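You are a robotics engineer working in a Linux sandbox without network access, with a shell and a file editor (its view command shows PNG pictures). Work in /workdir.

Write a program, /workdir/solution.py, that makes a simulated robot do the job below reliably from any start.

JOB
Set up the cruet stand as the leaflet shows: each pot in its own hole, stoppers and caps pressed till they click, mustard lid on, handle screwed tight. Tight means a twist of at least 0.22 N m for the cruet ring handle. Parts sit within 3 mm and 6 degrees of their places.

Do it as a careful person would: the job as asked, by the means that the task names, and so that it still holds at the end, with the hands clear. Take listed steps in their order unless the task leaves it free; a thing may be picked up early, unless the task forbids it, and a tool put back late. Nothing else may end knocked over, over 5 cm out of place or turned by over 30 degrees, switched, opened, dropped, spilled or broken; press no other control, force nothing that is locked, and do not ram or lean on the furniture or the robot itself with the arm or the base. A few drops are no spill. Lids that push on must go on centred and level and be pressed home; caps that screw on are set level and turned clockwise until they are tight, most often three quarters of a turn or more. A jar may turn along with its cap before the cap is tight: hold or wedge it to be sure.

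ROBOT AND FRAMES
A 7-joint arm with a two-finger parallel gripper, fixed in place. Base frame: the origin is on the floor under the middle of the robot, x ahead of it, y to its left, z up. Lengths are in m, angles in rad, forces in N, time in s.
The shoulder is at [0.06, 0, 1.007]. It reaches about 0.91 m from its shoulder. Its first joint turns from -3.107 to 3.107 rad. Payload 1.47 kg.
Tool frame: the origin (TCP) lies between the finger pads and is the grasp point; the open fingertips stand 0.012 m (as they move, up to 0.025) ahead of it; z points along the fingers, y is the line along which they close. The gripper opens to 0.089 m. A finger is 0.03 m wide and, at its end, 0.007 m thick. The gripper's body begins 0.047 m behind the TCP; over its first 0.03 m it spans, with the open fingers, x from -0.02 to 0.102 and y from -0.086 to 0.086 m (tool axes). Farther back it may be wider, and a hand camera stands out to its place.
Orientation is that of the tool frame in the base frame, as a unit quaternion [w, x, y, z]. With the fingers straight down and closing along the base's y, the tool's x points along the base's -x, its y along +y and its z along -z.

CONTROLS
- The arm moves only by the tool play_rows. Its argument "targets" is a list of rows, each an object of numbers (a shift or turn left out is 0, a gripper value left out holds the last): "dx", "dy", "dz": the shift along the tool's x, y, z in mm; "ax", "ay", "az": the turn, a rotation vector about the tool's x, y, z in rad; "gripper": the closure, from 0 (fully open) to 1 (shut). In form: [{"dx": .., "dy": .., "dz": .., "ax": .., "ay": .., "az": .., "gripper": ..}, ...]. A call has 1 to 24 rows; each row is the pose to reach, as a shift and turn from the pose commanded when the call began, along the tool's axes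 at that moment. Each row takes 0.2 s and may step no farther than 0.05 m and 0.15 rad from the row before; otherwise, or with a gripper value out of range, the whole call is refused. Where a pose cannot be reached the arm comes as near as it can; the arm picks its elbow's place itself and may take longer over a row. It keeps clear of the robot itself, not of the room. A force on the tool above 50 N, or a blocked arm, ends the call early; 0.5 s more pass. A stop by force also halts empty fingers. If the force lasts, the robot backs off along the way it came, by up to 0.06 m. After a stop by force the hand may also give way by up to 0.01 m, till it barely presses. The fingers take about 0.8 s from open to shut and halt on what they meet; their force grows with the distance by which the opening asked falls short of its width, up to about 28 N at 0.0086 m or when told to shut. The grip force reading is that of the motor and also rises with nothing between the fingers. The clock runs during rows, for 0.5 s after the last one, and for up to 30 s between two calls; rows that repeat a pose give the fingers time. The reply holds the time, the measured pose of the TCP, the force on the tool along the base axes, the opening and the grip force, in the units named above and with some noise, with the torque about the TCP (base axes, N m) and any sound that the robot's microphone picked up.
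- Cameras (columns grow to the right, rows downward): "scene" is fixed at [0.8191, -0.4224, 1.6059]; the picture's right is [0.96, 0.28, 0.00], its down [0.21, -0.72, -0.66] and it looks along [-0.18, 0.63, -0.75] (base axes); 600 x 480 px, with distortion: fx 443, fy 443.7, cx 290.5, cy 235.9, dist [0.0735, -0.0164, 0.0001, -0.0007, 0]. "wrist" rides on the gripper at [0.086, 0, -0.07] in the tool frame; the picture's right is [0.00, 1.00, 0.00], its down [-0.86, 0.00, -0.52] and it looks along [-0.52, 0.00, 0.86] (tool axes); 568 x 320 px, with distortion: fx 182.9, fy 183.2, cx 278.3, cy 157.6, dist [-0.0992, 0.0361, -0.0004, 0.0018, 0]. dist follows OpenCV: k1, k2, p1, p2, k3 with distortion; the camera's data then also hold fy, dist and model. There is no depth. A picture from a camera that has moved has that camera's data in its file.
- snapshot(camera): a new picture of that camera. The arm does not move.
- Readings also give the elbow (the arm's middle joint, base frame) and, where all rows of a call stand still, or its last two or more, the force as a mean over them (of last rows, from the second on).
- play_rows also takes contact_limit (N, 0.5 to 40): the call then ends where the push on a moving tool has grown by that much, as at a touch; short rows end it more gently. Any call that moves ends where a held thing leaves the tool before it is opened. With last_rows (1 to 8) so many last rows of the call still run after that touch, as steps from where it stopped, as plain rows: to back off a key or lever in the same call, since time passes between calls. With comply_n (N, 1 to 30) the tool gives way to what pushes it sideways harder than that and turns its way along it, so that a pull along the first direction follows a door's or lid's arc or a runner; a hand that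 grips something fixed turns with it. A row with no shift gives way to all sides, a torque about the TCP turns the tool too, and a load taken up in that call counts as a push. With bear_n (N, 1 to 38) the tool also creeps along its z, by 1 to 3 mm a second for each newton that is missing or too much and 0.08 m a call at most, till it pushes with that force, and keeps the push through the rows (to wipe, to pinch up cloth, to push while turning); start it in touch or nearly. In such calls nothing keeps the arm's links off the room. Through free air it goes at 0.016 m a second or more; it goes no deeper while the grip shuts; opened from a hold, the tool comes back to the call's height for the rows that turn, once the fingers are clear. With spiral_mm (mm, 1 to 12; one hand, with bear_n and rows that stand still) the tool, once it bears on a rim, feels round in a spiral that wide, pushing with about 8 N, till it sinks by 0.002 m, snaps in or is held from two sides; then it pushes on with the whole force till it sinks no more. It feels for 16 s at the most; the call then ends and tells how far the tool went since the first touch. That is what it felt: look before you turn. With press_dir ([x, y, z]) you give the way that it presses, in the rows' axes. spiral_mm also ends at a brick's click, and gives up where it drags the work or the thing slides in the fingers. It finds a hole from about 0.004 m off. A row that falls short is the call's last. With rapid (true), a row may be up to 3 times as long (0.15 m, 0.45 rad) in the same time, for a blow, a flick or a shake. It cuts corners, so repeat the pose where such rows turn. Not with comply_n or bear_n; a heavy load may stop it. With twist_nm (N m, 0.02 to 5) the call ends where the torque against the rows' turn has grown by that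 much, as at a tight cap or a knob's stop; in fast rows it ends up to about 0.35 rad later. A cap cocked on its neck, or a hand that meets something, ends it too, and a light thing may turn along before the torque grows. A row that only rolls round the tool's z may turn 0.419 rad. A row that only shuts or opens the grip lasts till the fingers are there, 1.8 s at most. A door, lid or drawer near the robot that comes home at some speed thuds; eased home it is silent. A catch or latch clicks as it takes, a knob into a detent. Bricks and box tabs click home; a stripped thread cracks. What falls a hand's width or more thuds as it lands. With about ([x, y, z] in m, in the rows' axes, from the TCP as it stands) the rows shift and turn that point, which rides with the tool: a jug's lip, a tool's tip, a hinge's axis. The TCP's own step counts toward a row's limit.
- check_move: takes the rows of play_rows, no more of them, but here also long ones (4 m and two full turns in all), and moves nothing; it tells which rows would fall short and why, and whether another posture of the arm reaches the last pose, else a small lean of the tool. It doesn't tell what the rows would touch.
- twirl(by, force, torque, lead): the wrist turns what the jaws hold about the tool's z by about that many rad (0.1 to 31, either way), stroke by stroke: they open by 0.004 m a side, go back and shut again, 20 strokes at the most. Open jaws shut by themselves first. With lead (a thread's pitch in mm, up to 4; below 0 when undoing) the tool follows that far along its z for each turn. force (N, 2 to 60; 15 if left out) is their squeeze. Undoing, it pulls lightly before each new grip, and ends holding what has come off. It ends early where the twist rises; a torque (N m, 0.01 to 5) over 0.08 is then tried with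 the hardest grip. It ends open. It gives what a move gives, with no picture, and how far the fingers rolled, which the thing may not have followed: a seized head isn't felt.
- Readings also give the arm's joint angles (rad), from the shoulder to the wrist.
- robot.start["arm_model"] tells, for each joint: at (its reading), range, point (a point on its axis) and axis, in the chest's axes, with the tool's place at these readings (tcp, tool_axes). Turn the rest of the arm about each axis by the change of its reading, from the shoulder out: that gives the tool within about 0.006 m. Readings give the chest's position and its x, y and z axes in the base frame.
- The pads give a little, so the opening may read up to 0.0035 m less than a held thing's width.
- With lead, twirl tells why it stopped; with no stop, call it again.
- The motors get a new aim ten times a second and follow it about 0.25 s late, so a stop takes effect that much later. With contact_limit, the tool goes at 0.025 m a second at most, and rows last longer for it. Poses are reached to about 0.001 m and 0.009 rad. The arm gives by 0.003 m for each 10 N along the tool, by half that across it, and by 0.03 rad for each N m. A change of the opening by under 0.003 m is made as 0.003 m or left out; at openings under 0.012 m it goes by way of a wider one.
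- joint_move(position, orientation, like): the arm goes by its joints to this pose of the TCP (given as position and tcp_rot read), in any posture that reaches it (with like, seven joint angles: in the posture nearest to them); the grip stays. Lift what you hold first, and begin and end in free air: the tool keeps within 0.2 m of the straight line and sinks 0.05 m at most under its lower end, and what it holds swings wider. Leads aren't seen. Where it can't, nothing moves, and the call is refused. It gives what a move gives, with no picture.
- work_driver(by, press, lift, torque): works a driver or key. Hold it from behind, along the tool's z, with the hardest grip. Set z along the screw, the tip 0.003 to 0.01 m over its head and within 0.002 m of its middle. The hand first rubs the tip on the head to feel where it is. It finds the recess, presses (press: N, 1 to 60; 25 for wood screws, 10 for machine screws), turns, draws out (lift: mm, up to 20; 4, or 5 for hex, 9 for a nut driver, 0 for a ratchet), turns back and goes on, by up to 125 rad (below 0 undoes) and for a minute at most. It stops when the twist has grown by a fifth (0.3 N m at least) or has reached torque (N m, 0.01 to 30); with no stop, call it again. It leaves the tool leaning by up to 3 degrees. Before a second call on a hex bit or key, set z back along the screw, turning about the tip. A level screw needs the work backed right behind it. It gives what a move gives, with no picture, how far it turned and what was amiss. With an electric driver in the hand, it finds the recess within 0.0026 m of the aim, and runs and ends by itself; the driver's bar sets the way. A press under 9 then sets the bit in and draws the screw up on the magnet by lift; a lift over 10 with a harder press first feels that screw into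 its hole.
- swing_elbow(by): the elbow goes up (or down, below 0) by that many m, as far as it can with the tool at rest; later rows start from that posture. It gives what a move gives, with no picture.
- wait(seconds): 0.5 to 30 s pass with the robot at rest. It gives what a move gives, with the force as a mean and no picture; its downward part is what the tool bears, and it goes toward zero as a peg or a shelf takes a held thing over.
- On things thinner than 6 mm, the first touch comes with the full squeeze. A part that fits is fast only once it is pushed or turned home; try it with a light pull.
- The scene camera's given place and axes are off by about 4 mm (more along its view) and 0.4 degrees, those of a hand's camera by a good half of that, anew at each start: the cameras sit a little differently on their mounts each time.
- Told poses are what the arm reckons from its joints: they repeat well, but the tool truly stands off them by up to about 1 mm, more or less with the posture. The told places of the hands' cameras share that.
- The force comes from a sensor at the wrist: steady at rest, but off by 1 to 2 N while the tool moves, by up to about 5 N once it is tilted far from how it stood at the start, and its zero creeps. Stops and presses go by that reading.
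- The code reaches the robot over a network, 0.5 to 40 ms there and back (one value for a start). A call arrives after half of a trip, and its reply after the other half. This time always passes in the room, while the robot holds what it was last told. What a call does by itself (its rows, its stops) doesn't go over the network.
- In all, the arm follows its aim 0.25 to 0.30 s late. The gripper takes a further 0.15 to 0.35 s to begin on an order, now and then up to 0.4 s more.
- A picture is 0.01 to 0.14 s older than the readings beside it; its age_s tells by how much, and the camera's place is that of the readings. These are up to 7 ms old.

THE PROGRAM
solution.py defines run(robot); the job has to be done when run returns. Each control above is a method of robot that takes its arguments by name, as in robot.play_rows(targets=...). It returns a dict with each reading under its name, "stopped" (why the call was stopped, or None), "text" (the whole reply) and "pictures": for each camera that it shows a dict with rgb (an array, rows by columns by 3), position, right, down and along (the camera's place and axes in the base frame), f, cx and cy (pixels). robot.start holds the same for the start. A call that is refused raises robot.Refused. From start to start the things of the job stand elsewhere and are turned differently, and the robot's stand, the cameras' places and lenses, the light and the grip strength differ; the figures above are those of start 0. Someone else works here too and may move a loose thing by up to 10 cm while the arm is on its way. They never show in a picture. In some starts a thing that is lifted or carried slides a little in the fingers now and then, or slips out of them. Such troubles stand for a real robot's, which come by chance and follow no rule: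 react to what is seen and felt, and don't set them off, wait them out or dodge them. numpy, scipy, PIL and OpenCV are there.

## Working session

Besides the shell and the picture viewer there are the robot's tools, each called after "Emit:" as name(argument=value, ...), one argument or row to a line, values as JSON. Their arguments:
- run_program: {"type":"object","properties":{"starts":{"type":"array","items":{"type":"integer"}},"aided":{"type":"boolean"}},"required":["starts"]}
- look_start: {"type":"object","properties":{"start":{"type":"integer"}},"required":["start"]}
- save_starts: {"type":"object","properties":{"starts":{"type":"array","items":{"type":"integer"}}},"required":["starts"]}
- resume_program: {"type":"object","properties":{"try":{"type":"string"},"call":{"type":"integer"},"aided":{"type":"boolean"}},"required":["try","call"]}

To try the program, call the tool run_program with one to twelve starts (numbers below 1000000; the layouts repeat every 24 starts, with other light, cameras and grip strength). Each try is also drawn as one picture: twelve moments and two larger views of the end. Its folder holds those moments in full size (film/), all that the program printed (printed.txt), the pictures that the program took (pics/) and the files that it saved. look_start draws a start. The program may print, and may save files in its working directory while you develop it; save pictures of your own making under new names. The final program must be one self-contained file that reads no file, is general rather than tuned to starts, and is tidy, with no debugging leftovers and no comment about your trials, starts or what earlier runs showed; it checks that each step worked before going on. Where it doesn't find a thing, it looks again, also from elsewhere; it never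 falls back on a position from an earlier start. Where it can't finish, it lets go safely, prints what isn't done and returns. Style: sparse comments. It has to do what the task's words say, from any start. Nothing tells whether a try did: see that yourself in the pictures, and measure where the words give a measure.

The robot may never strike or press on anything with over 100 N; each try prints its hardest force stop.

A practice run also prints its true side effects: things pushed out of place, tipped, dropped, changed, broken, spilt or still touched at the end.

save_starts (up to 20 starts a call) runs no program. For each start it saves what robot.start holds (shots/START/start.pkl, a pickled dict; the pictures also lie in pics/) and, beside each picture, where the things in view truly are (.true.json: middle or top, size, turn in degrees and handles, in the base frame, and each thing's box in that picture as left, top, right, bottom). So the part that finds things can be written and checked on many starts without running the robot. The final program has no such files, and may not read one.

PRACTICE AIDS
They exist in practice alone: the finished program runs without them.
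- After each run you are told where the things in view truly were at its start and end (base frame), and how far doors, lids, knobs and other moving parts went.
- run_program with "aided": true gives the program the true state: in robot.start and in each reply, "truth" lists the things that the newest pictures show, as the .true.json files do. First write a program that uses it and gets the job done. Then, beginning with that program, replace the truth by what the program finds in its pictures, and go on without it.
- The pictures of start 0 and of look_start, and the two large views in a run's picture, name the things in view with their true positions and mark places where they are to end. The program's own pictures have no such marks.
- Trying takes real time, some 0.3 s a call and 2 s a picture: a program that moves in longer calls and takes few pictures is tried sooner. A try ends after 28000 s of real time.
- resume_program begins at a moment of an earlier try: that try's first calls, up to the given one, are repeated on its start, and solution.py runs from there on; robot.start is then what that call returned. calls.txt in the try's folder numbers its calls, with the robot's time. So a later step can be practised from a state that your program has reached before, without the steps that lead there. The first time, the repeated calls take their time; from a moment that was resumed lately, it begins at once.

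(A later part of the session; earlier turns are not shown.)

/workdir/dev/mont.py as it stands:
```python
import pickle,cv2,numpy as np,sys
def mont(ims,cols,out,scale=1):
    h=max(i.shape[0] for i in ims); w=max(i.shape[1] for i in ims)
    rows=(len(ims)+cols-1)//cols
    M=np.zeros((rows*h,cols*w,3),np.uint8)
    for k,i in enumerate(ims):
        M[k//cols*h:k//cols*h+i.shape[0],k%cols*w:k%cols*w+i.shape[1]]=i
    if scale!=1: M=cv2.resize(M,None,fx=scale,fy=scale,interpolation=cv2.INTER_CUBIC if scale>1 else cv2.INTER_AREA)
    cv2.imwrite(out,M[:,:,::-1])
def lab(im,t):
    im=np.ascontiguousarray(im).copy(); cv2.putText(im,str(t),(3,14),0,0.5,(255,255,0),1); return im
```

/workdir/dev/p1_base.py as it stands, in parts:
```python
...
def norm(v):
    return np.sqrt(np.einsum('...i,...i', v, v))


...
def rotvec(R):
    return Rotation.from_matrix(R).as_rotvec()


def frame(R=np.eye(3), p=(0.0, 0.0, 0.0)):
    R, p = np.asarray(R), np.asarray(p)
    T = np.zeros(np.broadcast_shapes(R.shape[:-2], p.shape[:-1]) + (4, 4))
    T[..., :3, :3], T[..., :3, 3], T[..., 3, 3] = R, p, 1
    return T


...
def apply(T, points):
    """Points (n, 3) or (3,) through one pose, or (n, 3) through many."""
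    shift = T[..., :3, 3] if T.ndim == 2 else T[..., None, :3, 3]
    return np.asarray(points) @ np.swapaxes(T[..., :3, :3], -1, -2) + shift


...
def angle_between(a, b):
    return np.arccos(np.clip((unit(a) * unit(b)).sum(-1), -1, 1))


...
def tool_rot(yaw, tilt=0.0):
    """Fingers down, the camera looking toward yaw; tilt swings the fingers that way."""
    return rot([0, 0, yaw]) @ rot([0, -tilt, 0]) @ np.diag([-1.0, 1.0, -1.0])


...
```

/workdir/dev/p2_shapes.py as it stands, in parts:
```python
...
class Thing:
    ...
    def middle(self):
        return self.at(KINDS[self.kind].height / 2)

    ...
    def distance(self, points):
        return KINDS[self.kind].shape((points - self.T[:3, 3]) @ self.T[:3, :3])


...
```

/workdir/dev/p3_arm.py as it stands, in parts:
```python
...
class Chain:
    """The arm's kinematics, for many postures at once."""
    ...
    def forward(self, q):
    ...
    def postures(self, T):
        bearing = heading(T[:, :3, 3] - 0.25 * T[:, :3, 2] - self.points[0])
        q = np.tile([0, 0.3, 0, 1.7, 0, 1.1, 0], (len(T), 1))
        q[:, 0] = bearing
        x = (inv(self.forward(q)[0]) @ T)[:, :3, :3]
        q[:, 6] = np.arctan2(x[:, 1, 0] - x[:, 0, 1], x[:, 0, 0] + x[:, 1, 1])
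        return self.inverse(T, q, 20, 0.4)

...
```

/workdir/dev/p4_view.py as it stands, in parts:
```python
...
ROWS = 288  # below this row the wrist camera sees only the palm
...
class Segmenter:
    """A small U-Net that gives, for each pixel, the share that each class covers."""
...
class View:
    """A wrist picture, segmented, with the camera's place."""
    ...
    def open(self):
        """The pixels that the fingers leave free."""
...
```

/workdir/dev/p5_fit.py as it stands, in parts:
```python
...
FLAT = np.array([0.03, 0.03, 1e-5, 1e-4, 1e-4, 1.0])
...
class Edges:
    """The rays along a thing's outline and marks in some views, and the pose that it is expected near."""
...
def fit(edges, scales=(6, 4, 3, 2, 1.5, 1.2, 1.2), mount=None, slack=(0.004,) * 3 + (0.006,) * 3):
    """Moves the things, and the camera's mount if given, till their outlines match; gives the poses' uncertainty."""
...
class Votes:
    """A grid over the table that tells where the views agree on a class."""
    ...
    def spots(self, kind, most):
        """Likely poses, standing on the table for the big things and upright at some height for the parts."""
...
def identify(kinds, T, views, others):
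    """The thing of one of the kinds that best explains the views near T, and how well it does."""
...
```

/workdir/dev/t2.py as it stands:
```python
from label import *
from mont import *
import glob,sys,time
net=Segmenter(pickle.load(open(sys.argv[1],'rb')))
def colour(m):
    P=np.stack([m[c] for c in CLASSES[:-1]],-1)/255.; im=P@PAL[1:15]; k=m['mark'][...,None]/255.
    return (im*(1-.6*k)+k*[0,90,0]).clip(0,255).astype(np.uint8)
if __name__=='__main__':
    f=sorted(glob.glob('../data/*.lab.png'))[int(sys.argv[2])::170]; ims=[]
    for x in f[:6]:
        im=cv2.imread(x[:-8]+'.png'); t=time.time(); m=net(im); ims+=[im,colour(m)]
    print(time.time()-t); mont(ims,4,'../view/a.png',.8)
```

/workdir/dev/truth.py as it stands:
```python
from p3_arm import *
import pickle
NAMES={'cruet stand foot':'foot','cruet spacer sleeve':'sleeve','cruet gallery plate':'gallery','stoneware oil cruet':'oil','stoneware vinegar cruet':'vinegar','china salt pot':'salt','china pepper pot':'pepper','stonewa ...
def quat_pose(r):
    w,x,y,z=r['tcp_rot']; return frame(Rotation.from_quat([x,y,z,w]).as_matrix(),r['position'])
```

```bash
cd /workdir
grep -h "aim\|down\|push\|press\|spiral\|TRUTH" runs/009_start1/log.txt | sed -n 18,62p | cut -c1-190
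cd dev; python3 - <<'E'
from truth import *
import json,glob
for s in range(24):
    d={}
    for f in glob.glob(f'../shots/{s}/pics/*scene.true.json'):
        j=json.load(open(f)); j=j if isinstance(j,list) else j.get('things',j)
        o=[]
        for t in j:
            k=NAMES.get(t['name']); 
            if k is None: continue
            r=np.hypot(t['centre'][0]-.06,t['centre'][1])
            if k=='foot' or t['tilt']>1 or r>.7: o.append('%s%s r%.2f'%(k,'/%d'%t['tilt'] if t['tilt']>1 else '',r))
        print(s,len(j),', '.join(o))
E
tail -1 ../nets/n3.log
```

```text
salt down 168.7 [0.3976, 0.2661, 0.8213] [0.1, 0.2, 0.5] [-0.03, 0.02, 0.0] 0.026 []
   TRUTH salt [([0.255, 0.326, 0.765], -151.0, 90)]
cap aim [0.4928 0.1738 0.8468]
cap down 187.4 [0.493, 0.1737, 0.8473] [0.1, 0.2, 0.9] [-0.06, 0.0, 0.0] 0.0336 ["stopped in row 6: the force on the tool changed by as much as was asked; the commanded pose now lies on the 
cap push 190.1 [0.496, 0.1747, 0.8413] [-4.9, -2.1, 24.0] [-0.03, 0.14, 0.01] 0.0336 ['heard: snap']
   TRUTH cap [([0.494, 0.174, 0.827], 119.0, 0), ([0.142, 0.473, 0.757], 174.0, 0)]
cap press 200.1 [0.5006, 0.1771, 0.8614] [-5.3, -2.8, 39.0] [-0.19, 0.24, 0.0] 0.0 []
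   TRUTH cap [([0.495, 0.174, 0.827], 120.0, 0), ([0.142, 0.473, 0.757], 174.0, 0)]
cap aim [0.2551 0.3261 0.8179]
cap down 222.9 [0.2548, 0.3264, 0.8162] [0.0, 0.1, 0.5] [-0.02, 0.0, 0.0] 0.0336 []
cap push 225.4 [0.2588, 0.3298, 0.8059] [1.9, -2.5, 17.8] [-0.08, -0.04, -0.08] 0.0336 []
   TRUTH cap [([0.495, 0.174, 0.827], 120.0, 0), ([0.317, 0.363, 0.757], 64.0, 180)]
cap press 235.0 [0.2557, 0.3264, 0.8085] [-0.2, 0.0, 0.1] [0.01, -0.03, 0.0] 0.0 []
   TRUTH cap [([0.495, 0.174, 0.827], 120.0, 0), ([0.317, 0.363, 0.757], 64.0, 180)]
vinegar aim [0.5351 0.2316 0.838 ]
vinegar down 262.1 [0.5356, 0.2326, 0.871] [-0.1, 0.7, 0.3] [-0.03, 0.0, 0.0] 0.0468 ["stopped in row 20: the force on the tool changed by as much as was asked; the commanded pose now lies o
vinegar spiral 279.6 [0.5351, 0.227, 0.838] [-0.1, 0.0, 0.5] [0.04, 0.0, 0.0] 0.0464 ['the tool went since the first touch: [-0.0008, -0.0057, -0.0325]', 'stopped in row 3: it sank and bears
vinegar down2 280.4 [0.5353, 0.2269, 0.838] [-1.0, -0.7, 3.5] [0.03, 0.13, 0.02] 0.0464 []
   TRUTH vinegar [([0.536, 0.226, 0.819], 144.0, 0)]
oil aim [0.4504 0.3109 0.8382]
oil down 312.4 [0.4506, 0.311, 0.8766] [-0.9, -0.2, -0.1] [-0.01, -0.07, 0.0] 0.0464 ["stopped in row 18: the force on the tool changed by as much as was asked; the commanded pose now lies o
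oil spiral 321.2 [0.4508, 0.3079, 0.8434] [0.0, -0.1, 0.7] [-0.1, -0.06, -0.02] 0.0464 ['the tool went since the first touch: [0.0, -0.0029, -0.0323]', 'stopped in row 3: it sank and bears a
oil down2 322.2 [0.4508, 0.3079, 0.8434] [0.0, 0.3, 0.2] [-0.03, -0.1, -0.01] 0.0464 ["stopped in row 3: the force on the tool changed by as much as was asked; the commanded pose now lies on
   TRUTH oil [([0.449, 0.308, 0.819], -33.0, 0)]
stopper aim [0.5375 0.2306 0.9011]
stopper down 351.3 [0.5374, 0.2305, 0.9026] [-0.6, 0.1, 0.6] [-0.05, -0.06, -0.01] 0.0232 ["stopped in row 7: the force on the tool changed by as much as was asked; the commanded pose now li
stopper push 353.8 [0.54, 0.2338, 0.9017] [-7.1, -1.7, 27.9] [0.16, 0.36, -0.06] 0.0236 ['heard: snap']
   TRUTH stopper [([0.536, 0.231, 0.879], 154.0, 0), ([0.223, 0.299, 0.762], -176.0, 0)]
stopper press 363.9 [0.5418, 0.2328, 0.9189] [-1.5, -0.3, 3.3] [-0.02, 0.03, -0.01] 0.0 ["stopped in row 20: the force on the tool changed by as much as was asked; the commanded pose now lie
   TRUTH stopper [([0.536, 0.231, 0.879], 154.0, 0), ([0.223, 0.299, 0.762], -176.0, 0)]
stopper aim [0.4489 0.3078 0.901 ]
stopper down 393.0 [0.4486, 0.308, 0.9047] [-0.4, -0.2, 0.5] [0.01, -0.06, -0.01] 0.0232 ["stopped in row 7: the force on the tool changed by as much as was asked; the commanded pose now lie
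stopper push 395.7 [0.4526, 0.3107, 0.9018] [-3.4, -2.8, 25.6] [-0.09, 0.13, 0.02] 0.0232 ['heard: snap']
   TRUTH stopper [([0.536, 0.231, 0.879], 154.0, 0), ([0.449, 0.308, 0.879], -176.0, 0)]
stopper press 405.5 [0.455, 0.3125, 0.918] [-0.5, -0.2, 0.1] [0.03, -0.09, -0.01] 0.0 ["stopped in row 20: the force on the tool changed by as much as was asked; the commanded pose now lies 
   TRUTH stopper [([0.536, 0.231, 0.879], 153.0, 0), ([0.45, 0.308, 0.879], -176.0, 0)]
handle at 414.9 [0.3643, 0.1356, 0.8087] [-0.3, -0.3, 0.2] [0.04, -0.05, 0.01] 0.0348 ['the wrist leant on something, up to 57 N', 'hardest press of base, trunk or arm so far: 56 N', 'stops 
handle grasp 416.3 [0.3641, 0.1358, 0.8086] [-0.4, 0.0, 0.4] [0.03, -0.06, 0.03] 0.0 ['hardest press of base, trunk or arm so far: 56 N', 'stops so far: 1']
handle aim [0.43137919 0.20505121 0.88391629]
handle down 424.9 [0.431, 0.2051, 0.8826] [-0.4, 0.4, -0.1] [-0.02, -0.06, -0.06] 0.0 ['hardest press of base, trunk or arm so far: 56 N', 'stops so far: 1']
   TRUTH handle [([0.355, 0.133, 0.749], 153.0, 95)]
   TRUTH handle [([0.355, 0.133, 0.749], 153.0, 95)]
   TRUTH handle [([0.355, 0.133, 0.749], 153.0, 95)]
ring 439.6 [0.3541, 0.1328, 0.8108] [-0.3, 0.2, 0.5] [-0.04, -0.04, -0.01] 0.0 ['hardest press of base, trunk or arm so far: 56 N', 'stops so far: 1']
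   TRUTH handle [([0.355, 0.133, 0.749], 153.0, 95)]
0 15 foot r0.57, sleeve/20 r0.83, gallery r0.73, oil/90 r0.71, vinegar/90 r0.69, salt/90 r0.50, cap/19 r0.38, handle/97 r0.57
1 15 foot r0.48, lid/31 r0.45, handle/95 r0.32
2 15 foot r0.52, oil/90 r0.74, pepper/90 r0.67, handle/88 r0.41
3 16 foot r0.47, gallery/4 r0.62, vinegar/90 r0.69, cap/22 r0.47, handle/95 r0.31, leaflet r0.74
4 15 foot r0.54, gallery/4 r0.68, cap/21 r0.44, handle/90 r0.40
5 15 foot r0.56, salt/90 r0.67, cap/17 r0.42, cap/19 r0.52, handle/95 r0.39
6 15 foot r0.57, gallery r0.72, mustard/16 r0.66, lid/23 r0.55, cap/16 r0.50, handle/89 r0.50
7 14 foot r0.69, vinegar r0.79, mustard/18 r0.75, handle/95 r0.44
8 15 foot r0.55, vinegar/90 r0.75, salt/90 r0.58, pepper/90 r0.64, mustard/16 r0.54, stopper/180 r0.48, cap/23 r0.42, handle/95 r0.36
9 15 foot r0.61, oil r0.70, vinegar/90 r0.74, mustard/19 r0.75, handle/89 r0.44
10 15 foot r0.66, sleeve r0.83, gallery r0.78, vinegar r0.75, handle/95 r0.55
11 15 foot r0.58, vinegar r0.76, cap/21 r0.49, handle/95 r0.41
12 15 foot r0.65, sleeve/23 r0.68, gallery/4 r0.77, oil/90 r0.82, vinegar/90 r0.79, pepper/90 r0.68, cap/22 r0.67, handle/95 r0.64
13 15 foot r0.50, sleeve r0.71, stopper/180 r0.37, handle/100 r0.38
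14 15 foot r0.60, sleeve r0.71, gallery r0.73, mustard/90 r0.82, cap/18 r0.42, handle/100 r0.50
15 15 foot r0.58, sleeve/90 r0.67, gallery/4 r0.69, oil r0.75, stopper/92 r0.65, handle/98 r0.45
16 15 foot r0.52, pepper/64 r0.48, stopper/180 r0.64, cap/25 r0.38, handle/90 r0.42
17 14 foot r0.63, oil r0.73, vinegar r0.73, salt/57 r0.71, lid/25 r0.47, handle/89 r0.50
18 15 foot r0.59, oil/90 r0.82, vinegar/90 r0.78, mustard/17 r0.61, stopper/180 r0.67, handle/89 r0.46
19 15 foot r0.62, sleeve r0.73, gallery r0.75, vinegar/90 r0.76, salt/62 r0.62, lid/25 r0.58, handle/90 r0.52
20 15 foot r0.61, oil/90 r0.74, mustard/14 r0.67, cap/24 r0.50, cap/18 r0.56, handle/90 r0.50
21 16 foot r0.47, sleeve/90 r0.49, gallery/4 r0.60, vinegar/90 r0.67, salt/90 r0.57, cap/18 r0.47, handle/97 r0.56, leaflet r0.75
22 15 foot r0.54, gallery/4 r0.67, oil r0.71, mustard/90 r0.62, stopper/180 r0.59, cap/26 r0.57, handle/95 r0.37
23 15 foot r0.53, gallery/4 r0.76, oil/90 r0.66, mustard/14 r0.73, stopper/92 r0.33, cap/23 r0.38, handle/95 r0.40
24000 loss 0.2036 edge 0.2360 2020s
```

```bash
cd /workdir/dev; python3 t2.py ../nets/n3.pkl 3; cat > t4.py <<'E'
from label import *
from p5_fit import *
import glob,sys,time
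net=Segmenter(pickle.load(open(sys.argv[1],'rb')))
for r in sorted(glob.glob('../runs/011_start[371]*')+glob.glob('../runs/012_start*'))[int(sys.argv[2])::int(sys.argv[3])]:
    S=pickle.load(open(r+'/shots.pkl','rb')); F=pickle.load(open(r+'/fitted.pkl','rb')); t0=time.time(); mount=np.eye(4)
    V=[View(s,net(s['rgb'][:ROWS]),s['T'],s['width'],mount) for s in S[:6]]
    I=[Thing(e['k'],e['T']) for e in F['I'] if 2 in e['idx']]
    low=Votes(V,np.array([.5,.2]),.6,.12); found=[]; msg=[]
    for kinds,n in [(['foot'],1),(['leaflet'],1),(['rack'],1),(['rails'],1),(['gallery'],1)]+[([k],2 if k in('cap','stopper') else 1) for k in list(TURNED)+['handle']]:
        res=[identify(kinds,T,V,found) for T in low.spots(kinds[0],n+1)]; res.sort(key=lambda p:-p[1]); found+=[t for t,a in res[:n]]
        for j,(t,a) in enumerate(res):
            c=[o for o in I if o.kind==t.kind]
            if not c: msg.append(f'{t.kind}? {a:.2f}'); continue
            o=min(c,key=lambda o:norm(o.middle-t.middle)); ang=angle_between(o.axis,t.axis) if KINDS[t.kind].bound<.1 else norm(rotvec((inv(o.T)@t.T)[:3,:3]))
            msg.append('%s %.2f %.0fmm %.0fd'%(t.kind,a,norm(o.middle-t.middle)*1e3,ang/DEG) if j<n else '(%.2f)'%a)
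        if kinds==['foot']: fit([Edges(found[0],V,[],FLAT)],(3,2,1.5,1.2),mount); msg.append(str(np.round((mount-F['mount'])[:3,3]*1e3,1)))
    print(r[8:],'%.0fs'%(time.time()-t0),' | '.join(msg),flush=True)
E
export OPENBLAS_NUM_THREADS=1; python3 t4.py ../nets/n3.pkl 0 4 & python3 t4.py ../nets/n3.pkl 2 4; wait
```

```text
0.05753755569458008
011_start15 10s foot 0.91 1mm 0d | (0.35) | [ 0.6 -0.1  2.1] | leaflet 0.31 28mm 135d | (0.21) | rack 0.84 1mm 0d | (0.71) | rails 0.79 567mm 3d | (0.72) | gallery 0.89 1mm 0d | (0.25) | sleeve 0.37 3mm 34d | (0.36) | mustard 0.91 3mm 2d | (0.90) | salt 0.63 4mm 6d | (0.62) | pepper 0.68 6mm 177d | (0.66) | oil 0.78 2mm 1d | (0.78) | vinegar 0.84 0mm 1d | (0.84) | lid 0.85 12mm 177d | (0.49) | cap 0.86 0mm 7d | cap 0.84 1mm 5d | (0.43) | stopper 0.88 1mm 2d | stopper 0.78 2mm 31d | (0.30) | handle 0.47 8mm 8d | (0.34)
011_start7 10s foot 0.92 2mm 0d | (0.34) | [1.2 0.1 0.6] | leaflet 0.51 144mm 36d | (0.17) | rack 0.82 0mm 0d | (0.71) | rails 0.78 581mm 1d | (0.72) | gallery 0.93 1mm 0d | (0.26) | sleeve 0.66 2mm 2d | (0.45) | mustard 0.84 3mm 2d | (0.84) | salt 0.72 2mm 0d | (0.72) | pepper 0.69 1mm 3d | (0.38) | oil 0.86 2mm 1d | (0.77) | vinegar 0.76 2mm 3d | (0.47) | lid 0.85 15mm 176d | (0.56) | cap 0.88 4mm 25d | cap 0.68 2mm 16d | stopper 0.89 0mm 3d | stopper 0.85 1mm 9d | (0.85) | handle 0.55 4mm 5d | (0.45)
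012_start242 10s foot 0.85 3mm 1d | (0.35) | [ 2.9 -0.6  0.9] | leaflet 0.24 79mm 158d | (0.16) | rack 0.80 0mm 0d | (0.66) | rails 0.76 574mm 1d | (0.67) | gallery 0.93 1mm 0d | (0.25) | sleeve 0.76 0mm 175d | (0.75) | mustard 0.87 0mm 3d | (0.49) | salt 0.80 1mm 2d | (0.74) | pepper 0.79 1mm 3d | (0.79) | oil 0.85 3mm 1d | (0.85) | vinegar 0.87 1mm 1d | (0.87) | lid 0.93 1mm 4d | (0.64) | cap 0.89 1mm 19d | cap 0.87 2mm 18d | (0.81) | stopper 0.89 1mm 4d | stopper 0.83 1mm 17d | (0.37) | handle 0.35 18mm 21d | (0.28)
012_start249 10s foot 0.90 2mm 1d | (0.36) | [0.  0.4 0.7] | leaflet 0.87 16mm 5d | (0.17) | rack 0.87 1mm 0d | (0.69) | rails 0.82 574mm 1d | (0.70) | gallery 0.94 1mm 0d | (0.36) | sleeve 0.74 1mm 174d | (0.67) | mustard 0.83 1mm 1d | (0.63) | salt 0.47 6mm 173d | (0.27) | pepper 0.65 1mm 1d | (0.65) | oil 0.87 1mm 0d | (0.84) | vinegar 0.89 2mm 1d | (0.89) | lid 0.93 1mm 1d | (0.49) | cap 0.89 3mm 10d | cap 0.87 3mm 22d | (0.68) | stopper 0.87 1mm 3d | stopper 0.84 1mm 5d | (0.82) | handle 0.58 2mm 3d | (0.29)
012_start254 9s foot 0.90 1mm 0d | (0.37) | [0.3 0.2 1.5] | leaflet 0.23 211mm 158d | (0.15) | rack 0.81 0mm 0d | (0.65) | rails 0.77 570mm 0d | (0.67) | gallery 0.91 1mm 0d | (0.24) | sleeve 0.55 2mm 172d | (0.23) | mustard 0.92 3mm 1d | (0.92) | salt 0.67 2mm 1d | (0.64) | pepper 0.70 1mm 2d | (0.70) | oil 0.73 1mm 1d | (0.73) | vinegar 0.86 1mm 1d | (0.86) | lid 0.92 2mm 1d | (0.79) | cap 0.85 2mm 26d | cap 0.78 2mm 38d | (0.45) | stopper 0.90 1mm 3d | stopper 0.89 1mm 5d | (0.45) | handle 0.55 2mm 2d | (0.39)
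012_start257 10s foot 0.83 2mm 0d | (0.30) | [0.8 0.5 1.5] | leaflet 0.26 200mm 123d | (0.21) | rack 0.81 2mm 0d | (0.64) | rails 0.77 569mm 0d | (0.66) | gallery 0.90 1mm 0d | (0.28) | sleeve 0.69 1mm 176d | (0.36) | mustard 0.91 1mm 2d | (0.72) | salt 0.46 25mm 81d | (0.22) | pepper 0.19 3mm 4d | oil 0.82 38mm 179d | (0.47) | vinegar 0.79 1mm 1d | (0.79) | lid 0.87 2mm 2d | (0.49) | cap 0.84 3mm 30d | cap 0.84 2mm 13d | (0.78) | stopper 0.86 2mm 1d | stopper 0.86 2mm 10d | (0.74) | handle 0.55 2mm 2d | (0.29)
012_start259 9s foot 0.88 1mm 0d | (0.39) | [-1.5  1.   0.6] | leaflet 0.54 80mm 73d | (0.16) | rack 0.87 3mm 0d | (0.64) | rails 0.83 607mm 4d | (0.68) | gallery 0.93 3mm 1d | (0.39) | sleeve 0.73 4mm 177d | (0.73) | mustard 0.89 3mm 3d | (0.36) | salt 0.47 18mm 96d | pepper 0.47 5mm 163d | (0.46) | oil 0.85 3mm 1d | (0.85) | vinegar 0.87 4mm 1d | (0.87) | lid 0.90 3mm 4d | (0.90) | cap 0.90 2mm 27d | cap 0.86 4mm 28d | stopper 0.87 2mm 4d | stopper 0.84 3mm 6d | (0.75) | handle 0.55 2mm 2d | (0.25)
012_start262 10s foot 0.91 1mm 1d | (0.40) | [2.  0.8 0.6] | leaflet 0.36 63mm 113d | (0.17) | rack 0.86 1mm 0d | (0.78) | rails 0.81 569mm 0d | (0.80) | gallery 0.91 1mm 0d | (0.25) | sleeve 0.72 1mm 176d | (0.45) | mustard 0.68 1mm 4d | (0.68) | salt 0.71 1mm 1d | (0.21) | pepper 0.52 1mm 1d | (0.52) | oil 0.89 3mm 1d | (0.89) | vinegar 0.84 1mm 0d | (0.84) | lid 0.91 1mm 3d | (0.55) | cap 0.83 1mm 19d | cap 0.79 2mm 12d | (0.18) | stopper 0.90 0mm 7d | stopper 0.86 1mm 5d | (0.36) | handle 0.41 3mm 6d | (0.33)
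```

View /workdir/view/a.png

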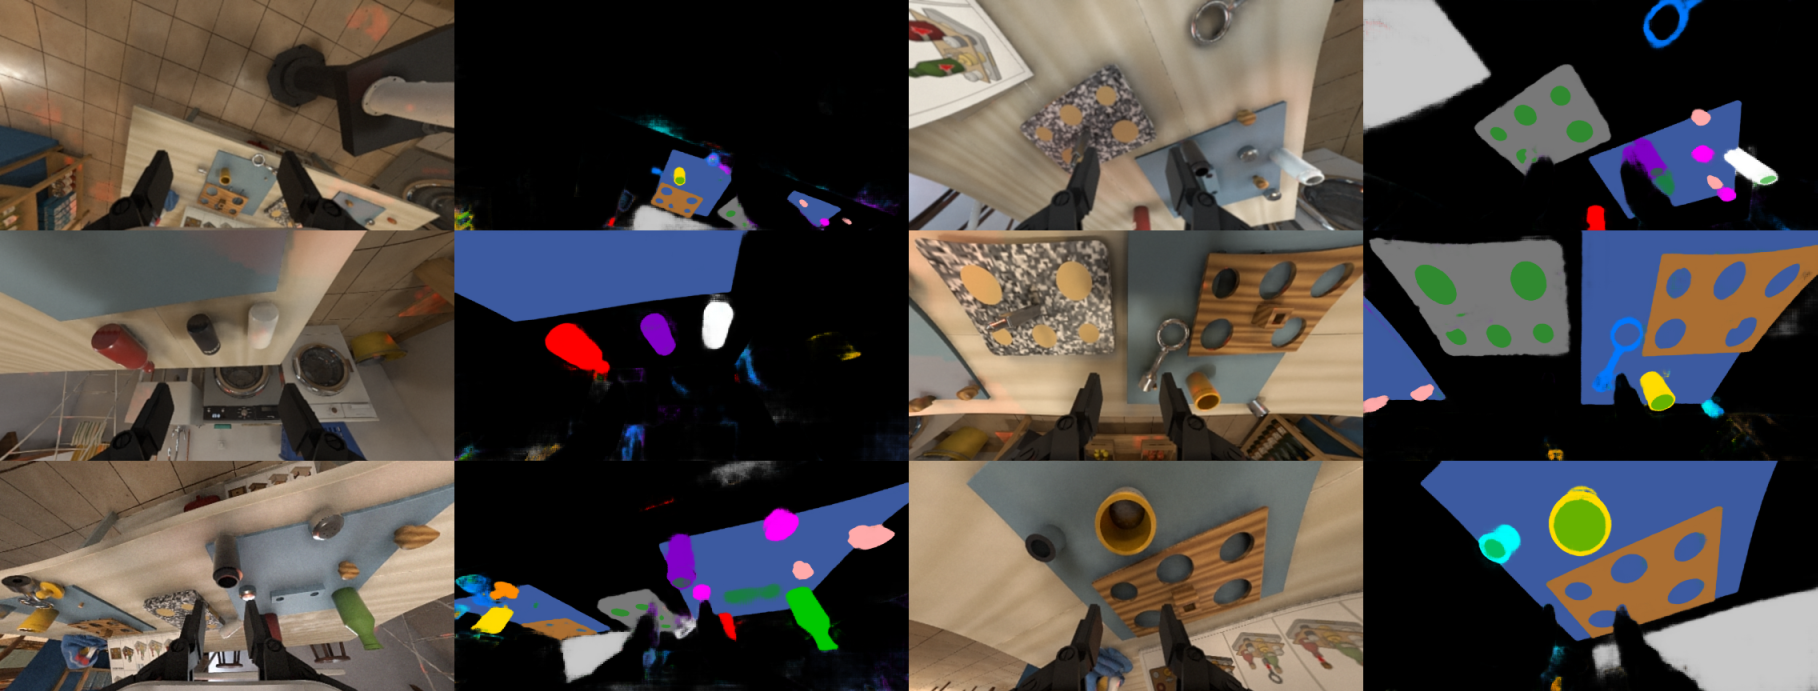

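```bash
cd /workdir/dev; df -h /workdir | tail -1; du -sh ../runs; python3 - <<'E'
from truth import *
for s in (0,1,7,12,20,31):
    st=pickle.load(open(f'../shots/{s}/start.pkl','rb')); C=Chain(st); print(s,st['chest position'],C.points[0],C.points[1])
print(st['arm_model']['range'])
r=np.arange(.5,.95,.005)
for z in (.77,.85,.9,.944,1.0):
    o=[]
    for tl in (0,10,20,30,45,60):
        T=frame(tool_rot(np.pi*(tl==0),tl*DEG) if tl==0 else tool_rot(0.3,tl*DEG),np.c_[.06+r,0*r,0*r+z]); q,ok=C.postures(T); o.append('%d:%.3f'%(tl,r[ok].max() if ok.any() else 0))
    print(z,o)
for j4 in np.arange(2.2,3.2,.1):
    q=np.array([[0,0,0,0,0,0,0.]]); 
q=np.zeros((40,7)); q[:,3]=np.linspace(0,1.2,40); T,p,a=C.forward(q); print(np.c_[q[:,3],norm(p[:,5]-p[:,1])][::3].round(4).T)
print(C.postures(frame(tool_rot(np.pi),[.7,0,.8])[None]), C.postures(frame(tool_rot(0.0,.7),[.8,0,.8])[None]))
E
```

```text
/dev/vda        252G  3.5G   78G   5% /
1.5G	../runs
0 [-0.0001, -0.0001, 1.007] [ 0.0599 -0.0001  1.007 ] [ 0.0599 -0.0001  1.007 ]
1 [0.0, 0.0001, 1.0071] [0.06   0.0001 1.0071] [0.06   0.0001 1.0071]
7 [0.0001, 0.0002, 1.0068] [0.0601 0.0002 1.0068] [0.0601 0.0002 1.0068]
12 [-0.0002, 0.0, 1.0071] [0.0598 0.     1.0071] [0.0598 0.     1.0071]
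20 [-0.0001, 0.0001, 1.007] [0.0599 0.0001 1.007 ] [0.0599 0.0001 1.007 ]
31 [-0.0001, 0.0, 1.007] [0.0599 0.     1.007 ] [0.0599 0.     1.007 ]
[[-3.05433, 3.05433], [-2.02458, 2.05949], [-3.05433, 3.05433], [-0.05236, 3.15905], [-3.05433, 3.05433], [-1.65806, 3.10669], [-3.05433, 3.05433]]
0.77 ['0:0.720', '10:0.760', '20:0.795', '30:0.825', '45:0.855', '60:0.865']
0.85 ['0:0.710', '10:0.755', '20:0.790', '30:0.825', '45:0.865', '60:0.880']
0.9 ['0:0.705', '10:0.745', '20:0.785', '30:0.820', '45:0.865', '60:0.885']
0.944 ['0:0.690', '10:0.735', '20:0.780', '30:0.815', '45:0.860', '60:0.885']
1.0 ['0:0.670', '10:0.720', '20:0.765', '30:0.805', '45:0.855', '60:0.885']
[[0.     0.0923 0.1846 0.2769 0.3692 0.4615 0.5538 0.6462 0.7385 0.8308 0.9231 1.0154 1.1077 1.2   ]
 [0.636  0.6413 0.6451 0.6476 0.6488 0.6485 0.6469 0.644  0.6396 0.6339 0.6269 0.6186 0.6089 0.598 ]]
(array([[ 0.    ,  0.7617,  0.    ,  1.429 ,  0.    ,  0.9507, -0.0001]]), array([ True])) (array([[-0.    ,  0.8371,  0.0002,  1.6489,  0.0001, -0.0447,  3.1414]]), array([False]))
```

```bash
cd /workdir/dev; python3 - <<'E'
from label import *
import glob
for r in sorted(glob.glob('../runs/011_start[371]*')+glob.glob('../runs/012_start*')):
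    F=pickle.load(open(r+'/fitted.pkl','rb')); I=[Thing(e['k'],e['T']) for e in F['I']]
    for th,e in zip(I,F['I']):
        if 5<e['t']['tilt']<80 and th.kind!='handle':
            b=min((o for o in I if o.kind in BOARDS),key=lambda o:o.distance(th.middle[None])[0]); p=apply(inv(b.T),th.middle); a=b.T[:3,:3].T@th.axis
            k=np.argmax(np.abs(p[:2])-[.135,.14]); n=np.eye(3)[k]*np.sign(p[k])
            skin=apply(th.T,KINDS[th.kind].skin)
            print(r[8:],th.kind,e['t']['tilt'],'fit %.1f'%(angle_between(th.axis,UP)/DEG),'az err %.0f'%(angle_between(a*[1,1,0],n)/DEG),'beyond edge %.1f'%((abs(p[k])-[.135,.14][k])*1e3),'table gap %.1f board gap %.1f'%((skin[:,2].min()-TABLE)*1e3,b.distance(skin).min()*1e3))
E
```

```text
011_start3 cap 22 fit 20.3 az err 5 beyond edge 6.7 table gap 0.7 board gap 0.2
011_start7 mustard 18 fit 17.5 az err 2 beyond edge 15.8 table gap 0.4 board gap 0.1
012_start240 sleeve 20 fit 21.8 az err 5 beyond edge 14.4 table gap -0.4 board gap 0.6
012_start240 cap 19 fit 21.6 az err 12 beyond edge 10.1 table gap -0.3 board gap 0.1
012_start248 mustard 16 fit 16.6 az err 0 beyond edge 17.6 table gap 0.8 board gap 0.4
012_start248 cap 23 fit 20.4 az err 6 beyond edge 6.9 table gap 0.2 board gap -0.5
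012_start249 mustard 19 fit 19.6 az err 0 beyond edge 14.2 table gap 0.7 board gap 0.1
012_start252 sleeve 23 fit 20.6 az err 36 beyond edge 6.0 table gap -0.1 board gap -0.2
012_start252 cap 22 fit 19.3 az err 9 beyond edge 7.6 table gap 0.0 board gap -1.1
012_start254 cap 18 fit 19.5 az err 1 beyond edge 11.4 table gap -0.4 board gap 0.1
012_start256 pepper 64 fit 63.5 az err 1 beyond edge 50.6 table gap 0.1 board gap 21.6
012_start256 cap 25 fit 19.5 az err 2 beyond edge 5.1 table gap 1.0 board gap -0.2
012_start257 salt 57 fit 57.0 az err 0 beyond edge 30.4 table gap 0.9 board gap 5.0
012_start257 lid 25 fit 24.9 az err 3 beyond edge 10.4 table gap 2.5 board gap 1.9
012_start258 mustard 17 fit 16.9 az err 2 beyond edge 16.5 table gap 0.8 board gap -0.2
012_start259 salt 62 fit 62.0 az err 3 beyond edge 28.4 table gap 1.0 board gap 2.2
012_start259 lid 25 fit 26.1 az err 0 beyond edge 10.3 table gap 1.3 board gap 0.6
012_start261 cap 18 fit 14.8 az err 10 beyond edge 10.5 table gap 0.7 board gap -0.8
012_start262 cap 26 fit 25.8 az err 13 beyond edge 5.0 table gap -0.2 board gap -1.3
```

```bash
cd /workdir; ls -la dev nets; wc -l dev/*.py
```

```text
dev:
total 180
drwxr-xr-x  3 agent agent  4096 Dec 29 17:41 .
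drwxr-xr-x 10 agent agent  4096 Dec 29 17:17 ..
drwxr-xr-x  2 agent agent  4096 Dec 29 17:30 __pycache__
-rw-r--r--  1 agent agent  2193 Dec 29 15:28 cal0.py
-rw-r--r--  1 agent agent   898 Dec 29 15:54 devlog.py
-rw-r--r--  1 agent agent  1715 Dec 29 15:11 e1.py
-rw-r--r--  1 agent agent  2738 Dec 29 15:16 e2.py
-rw-r--r--  1 agent agent  7729 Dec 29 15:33 e3.py
-rw-r--r--  1 agent agent  4206 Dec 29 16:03 e4.py
-rw-r--r--  1 agent agent  7036 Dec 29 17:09 e5.py
-rw-r--r--  1 agent agent   918 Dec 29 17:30 e6.py
-rw-r--r--  1 agent agent  1147 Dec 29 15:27 geo0.py
-rw-r--r--  1 agent agent  4886 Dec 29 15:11 kin0.py
-rw-r--r--  1 agent agent  3984 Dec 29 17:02 label.py
-rw-r--r--  1 agent agent  1163 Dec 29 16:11 mk1.py
-rw-r--r--  1 agent agent  4781 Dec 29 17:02 mk2.py
-rw-r--r--  1 agent agent   579 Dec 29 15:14 mont.py
-rw-r--r--  1 agent agent  4245 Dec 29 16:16 p1_base.py
-rw-r--r--  1 agent agent  6607 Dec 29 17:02 p2_shapes.py
-rw-r--r--  1 agent agent  8776 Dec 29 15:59 p3_arm.py
-rw-r--r--  1 agent agent  5560 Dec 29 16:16 p4_view.py
-rw-r--r--  1 agent agent 12541 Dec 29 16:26 p5_fit.py
-rw-r--r--  1 agent agent  2134 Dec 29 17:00 shp.py
-rw-r--r--  1 agent agent  2147 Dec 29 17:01 shp2.py
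-rw-r--r--  1 agent agent   194 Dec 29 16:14 t1.py
-rw-r--r--  1 agent agent   550 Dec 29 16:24 t2.py
-rw-r--r--  1 agent agent   925 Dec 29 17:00 t3.py
-rw-r--r--  1 agent agent  1494 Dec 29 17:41 t4.py
-rw-r--r--  1 agent agent  8741 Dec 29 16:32 train.py
-rw-r--r--  1 agent agent   581 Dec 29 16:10 truth.py

nets:
total 2240
drwxr-xr-x  2 agent agent   4096 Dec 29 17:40 .
drwxr-xr-x 10 agent agent   4096 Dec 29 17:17 ..
-rw-r--r--  1 agent agent    432 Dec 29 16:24 n1.log
-rw-r--r--  1 agent agent 757178 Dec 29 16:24 n1.pkl
-rw-r--r--  1 agent agent    636 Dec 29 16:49 n2.log
-rw-r--r--  1 agent agent 757178 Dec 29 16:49 n2.pkl
-rw-r--r--  1 agent agent   1709 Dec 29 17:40 n3.log
-rw-r--r--  1 agent agent 757178 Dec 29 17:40 n3.pkl
   42 dev/cal0.py
   15 dev/devlog.py
   31 dev/e1.py
   60 dev/e2.py
  114 dev/e3.py
   66 dev/e4.py
  110 dev/e5.py
   17 dev/e6.py
   20 dev/geo0.py
   97 dev/kin0.py
   67 dev/label.py
   19 dev/mk1.py
   72 dev/mk2.py
   11 dev/mont.py
  134 dev/p1_base.py
  153 dev/p2_shapes.py
  185 dev/p3_arm.py
  120 dev/p4_view.py
  237 dev/p5_fit.py
   29 dev/shp.py
   31 dev/shp2.py
    5 dev/t1.py
   12 dev/t2.py
   19 dev/t3.py
   18 dev/t4.py
  125 dev/train.py
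    5 dev/truth.py
 1814 total
```

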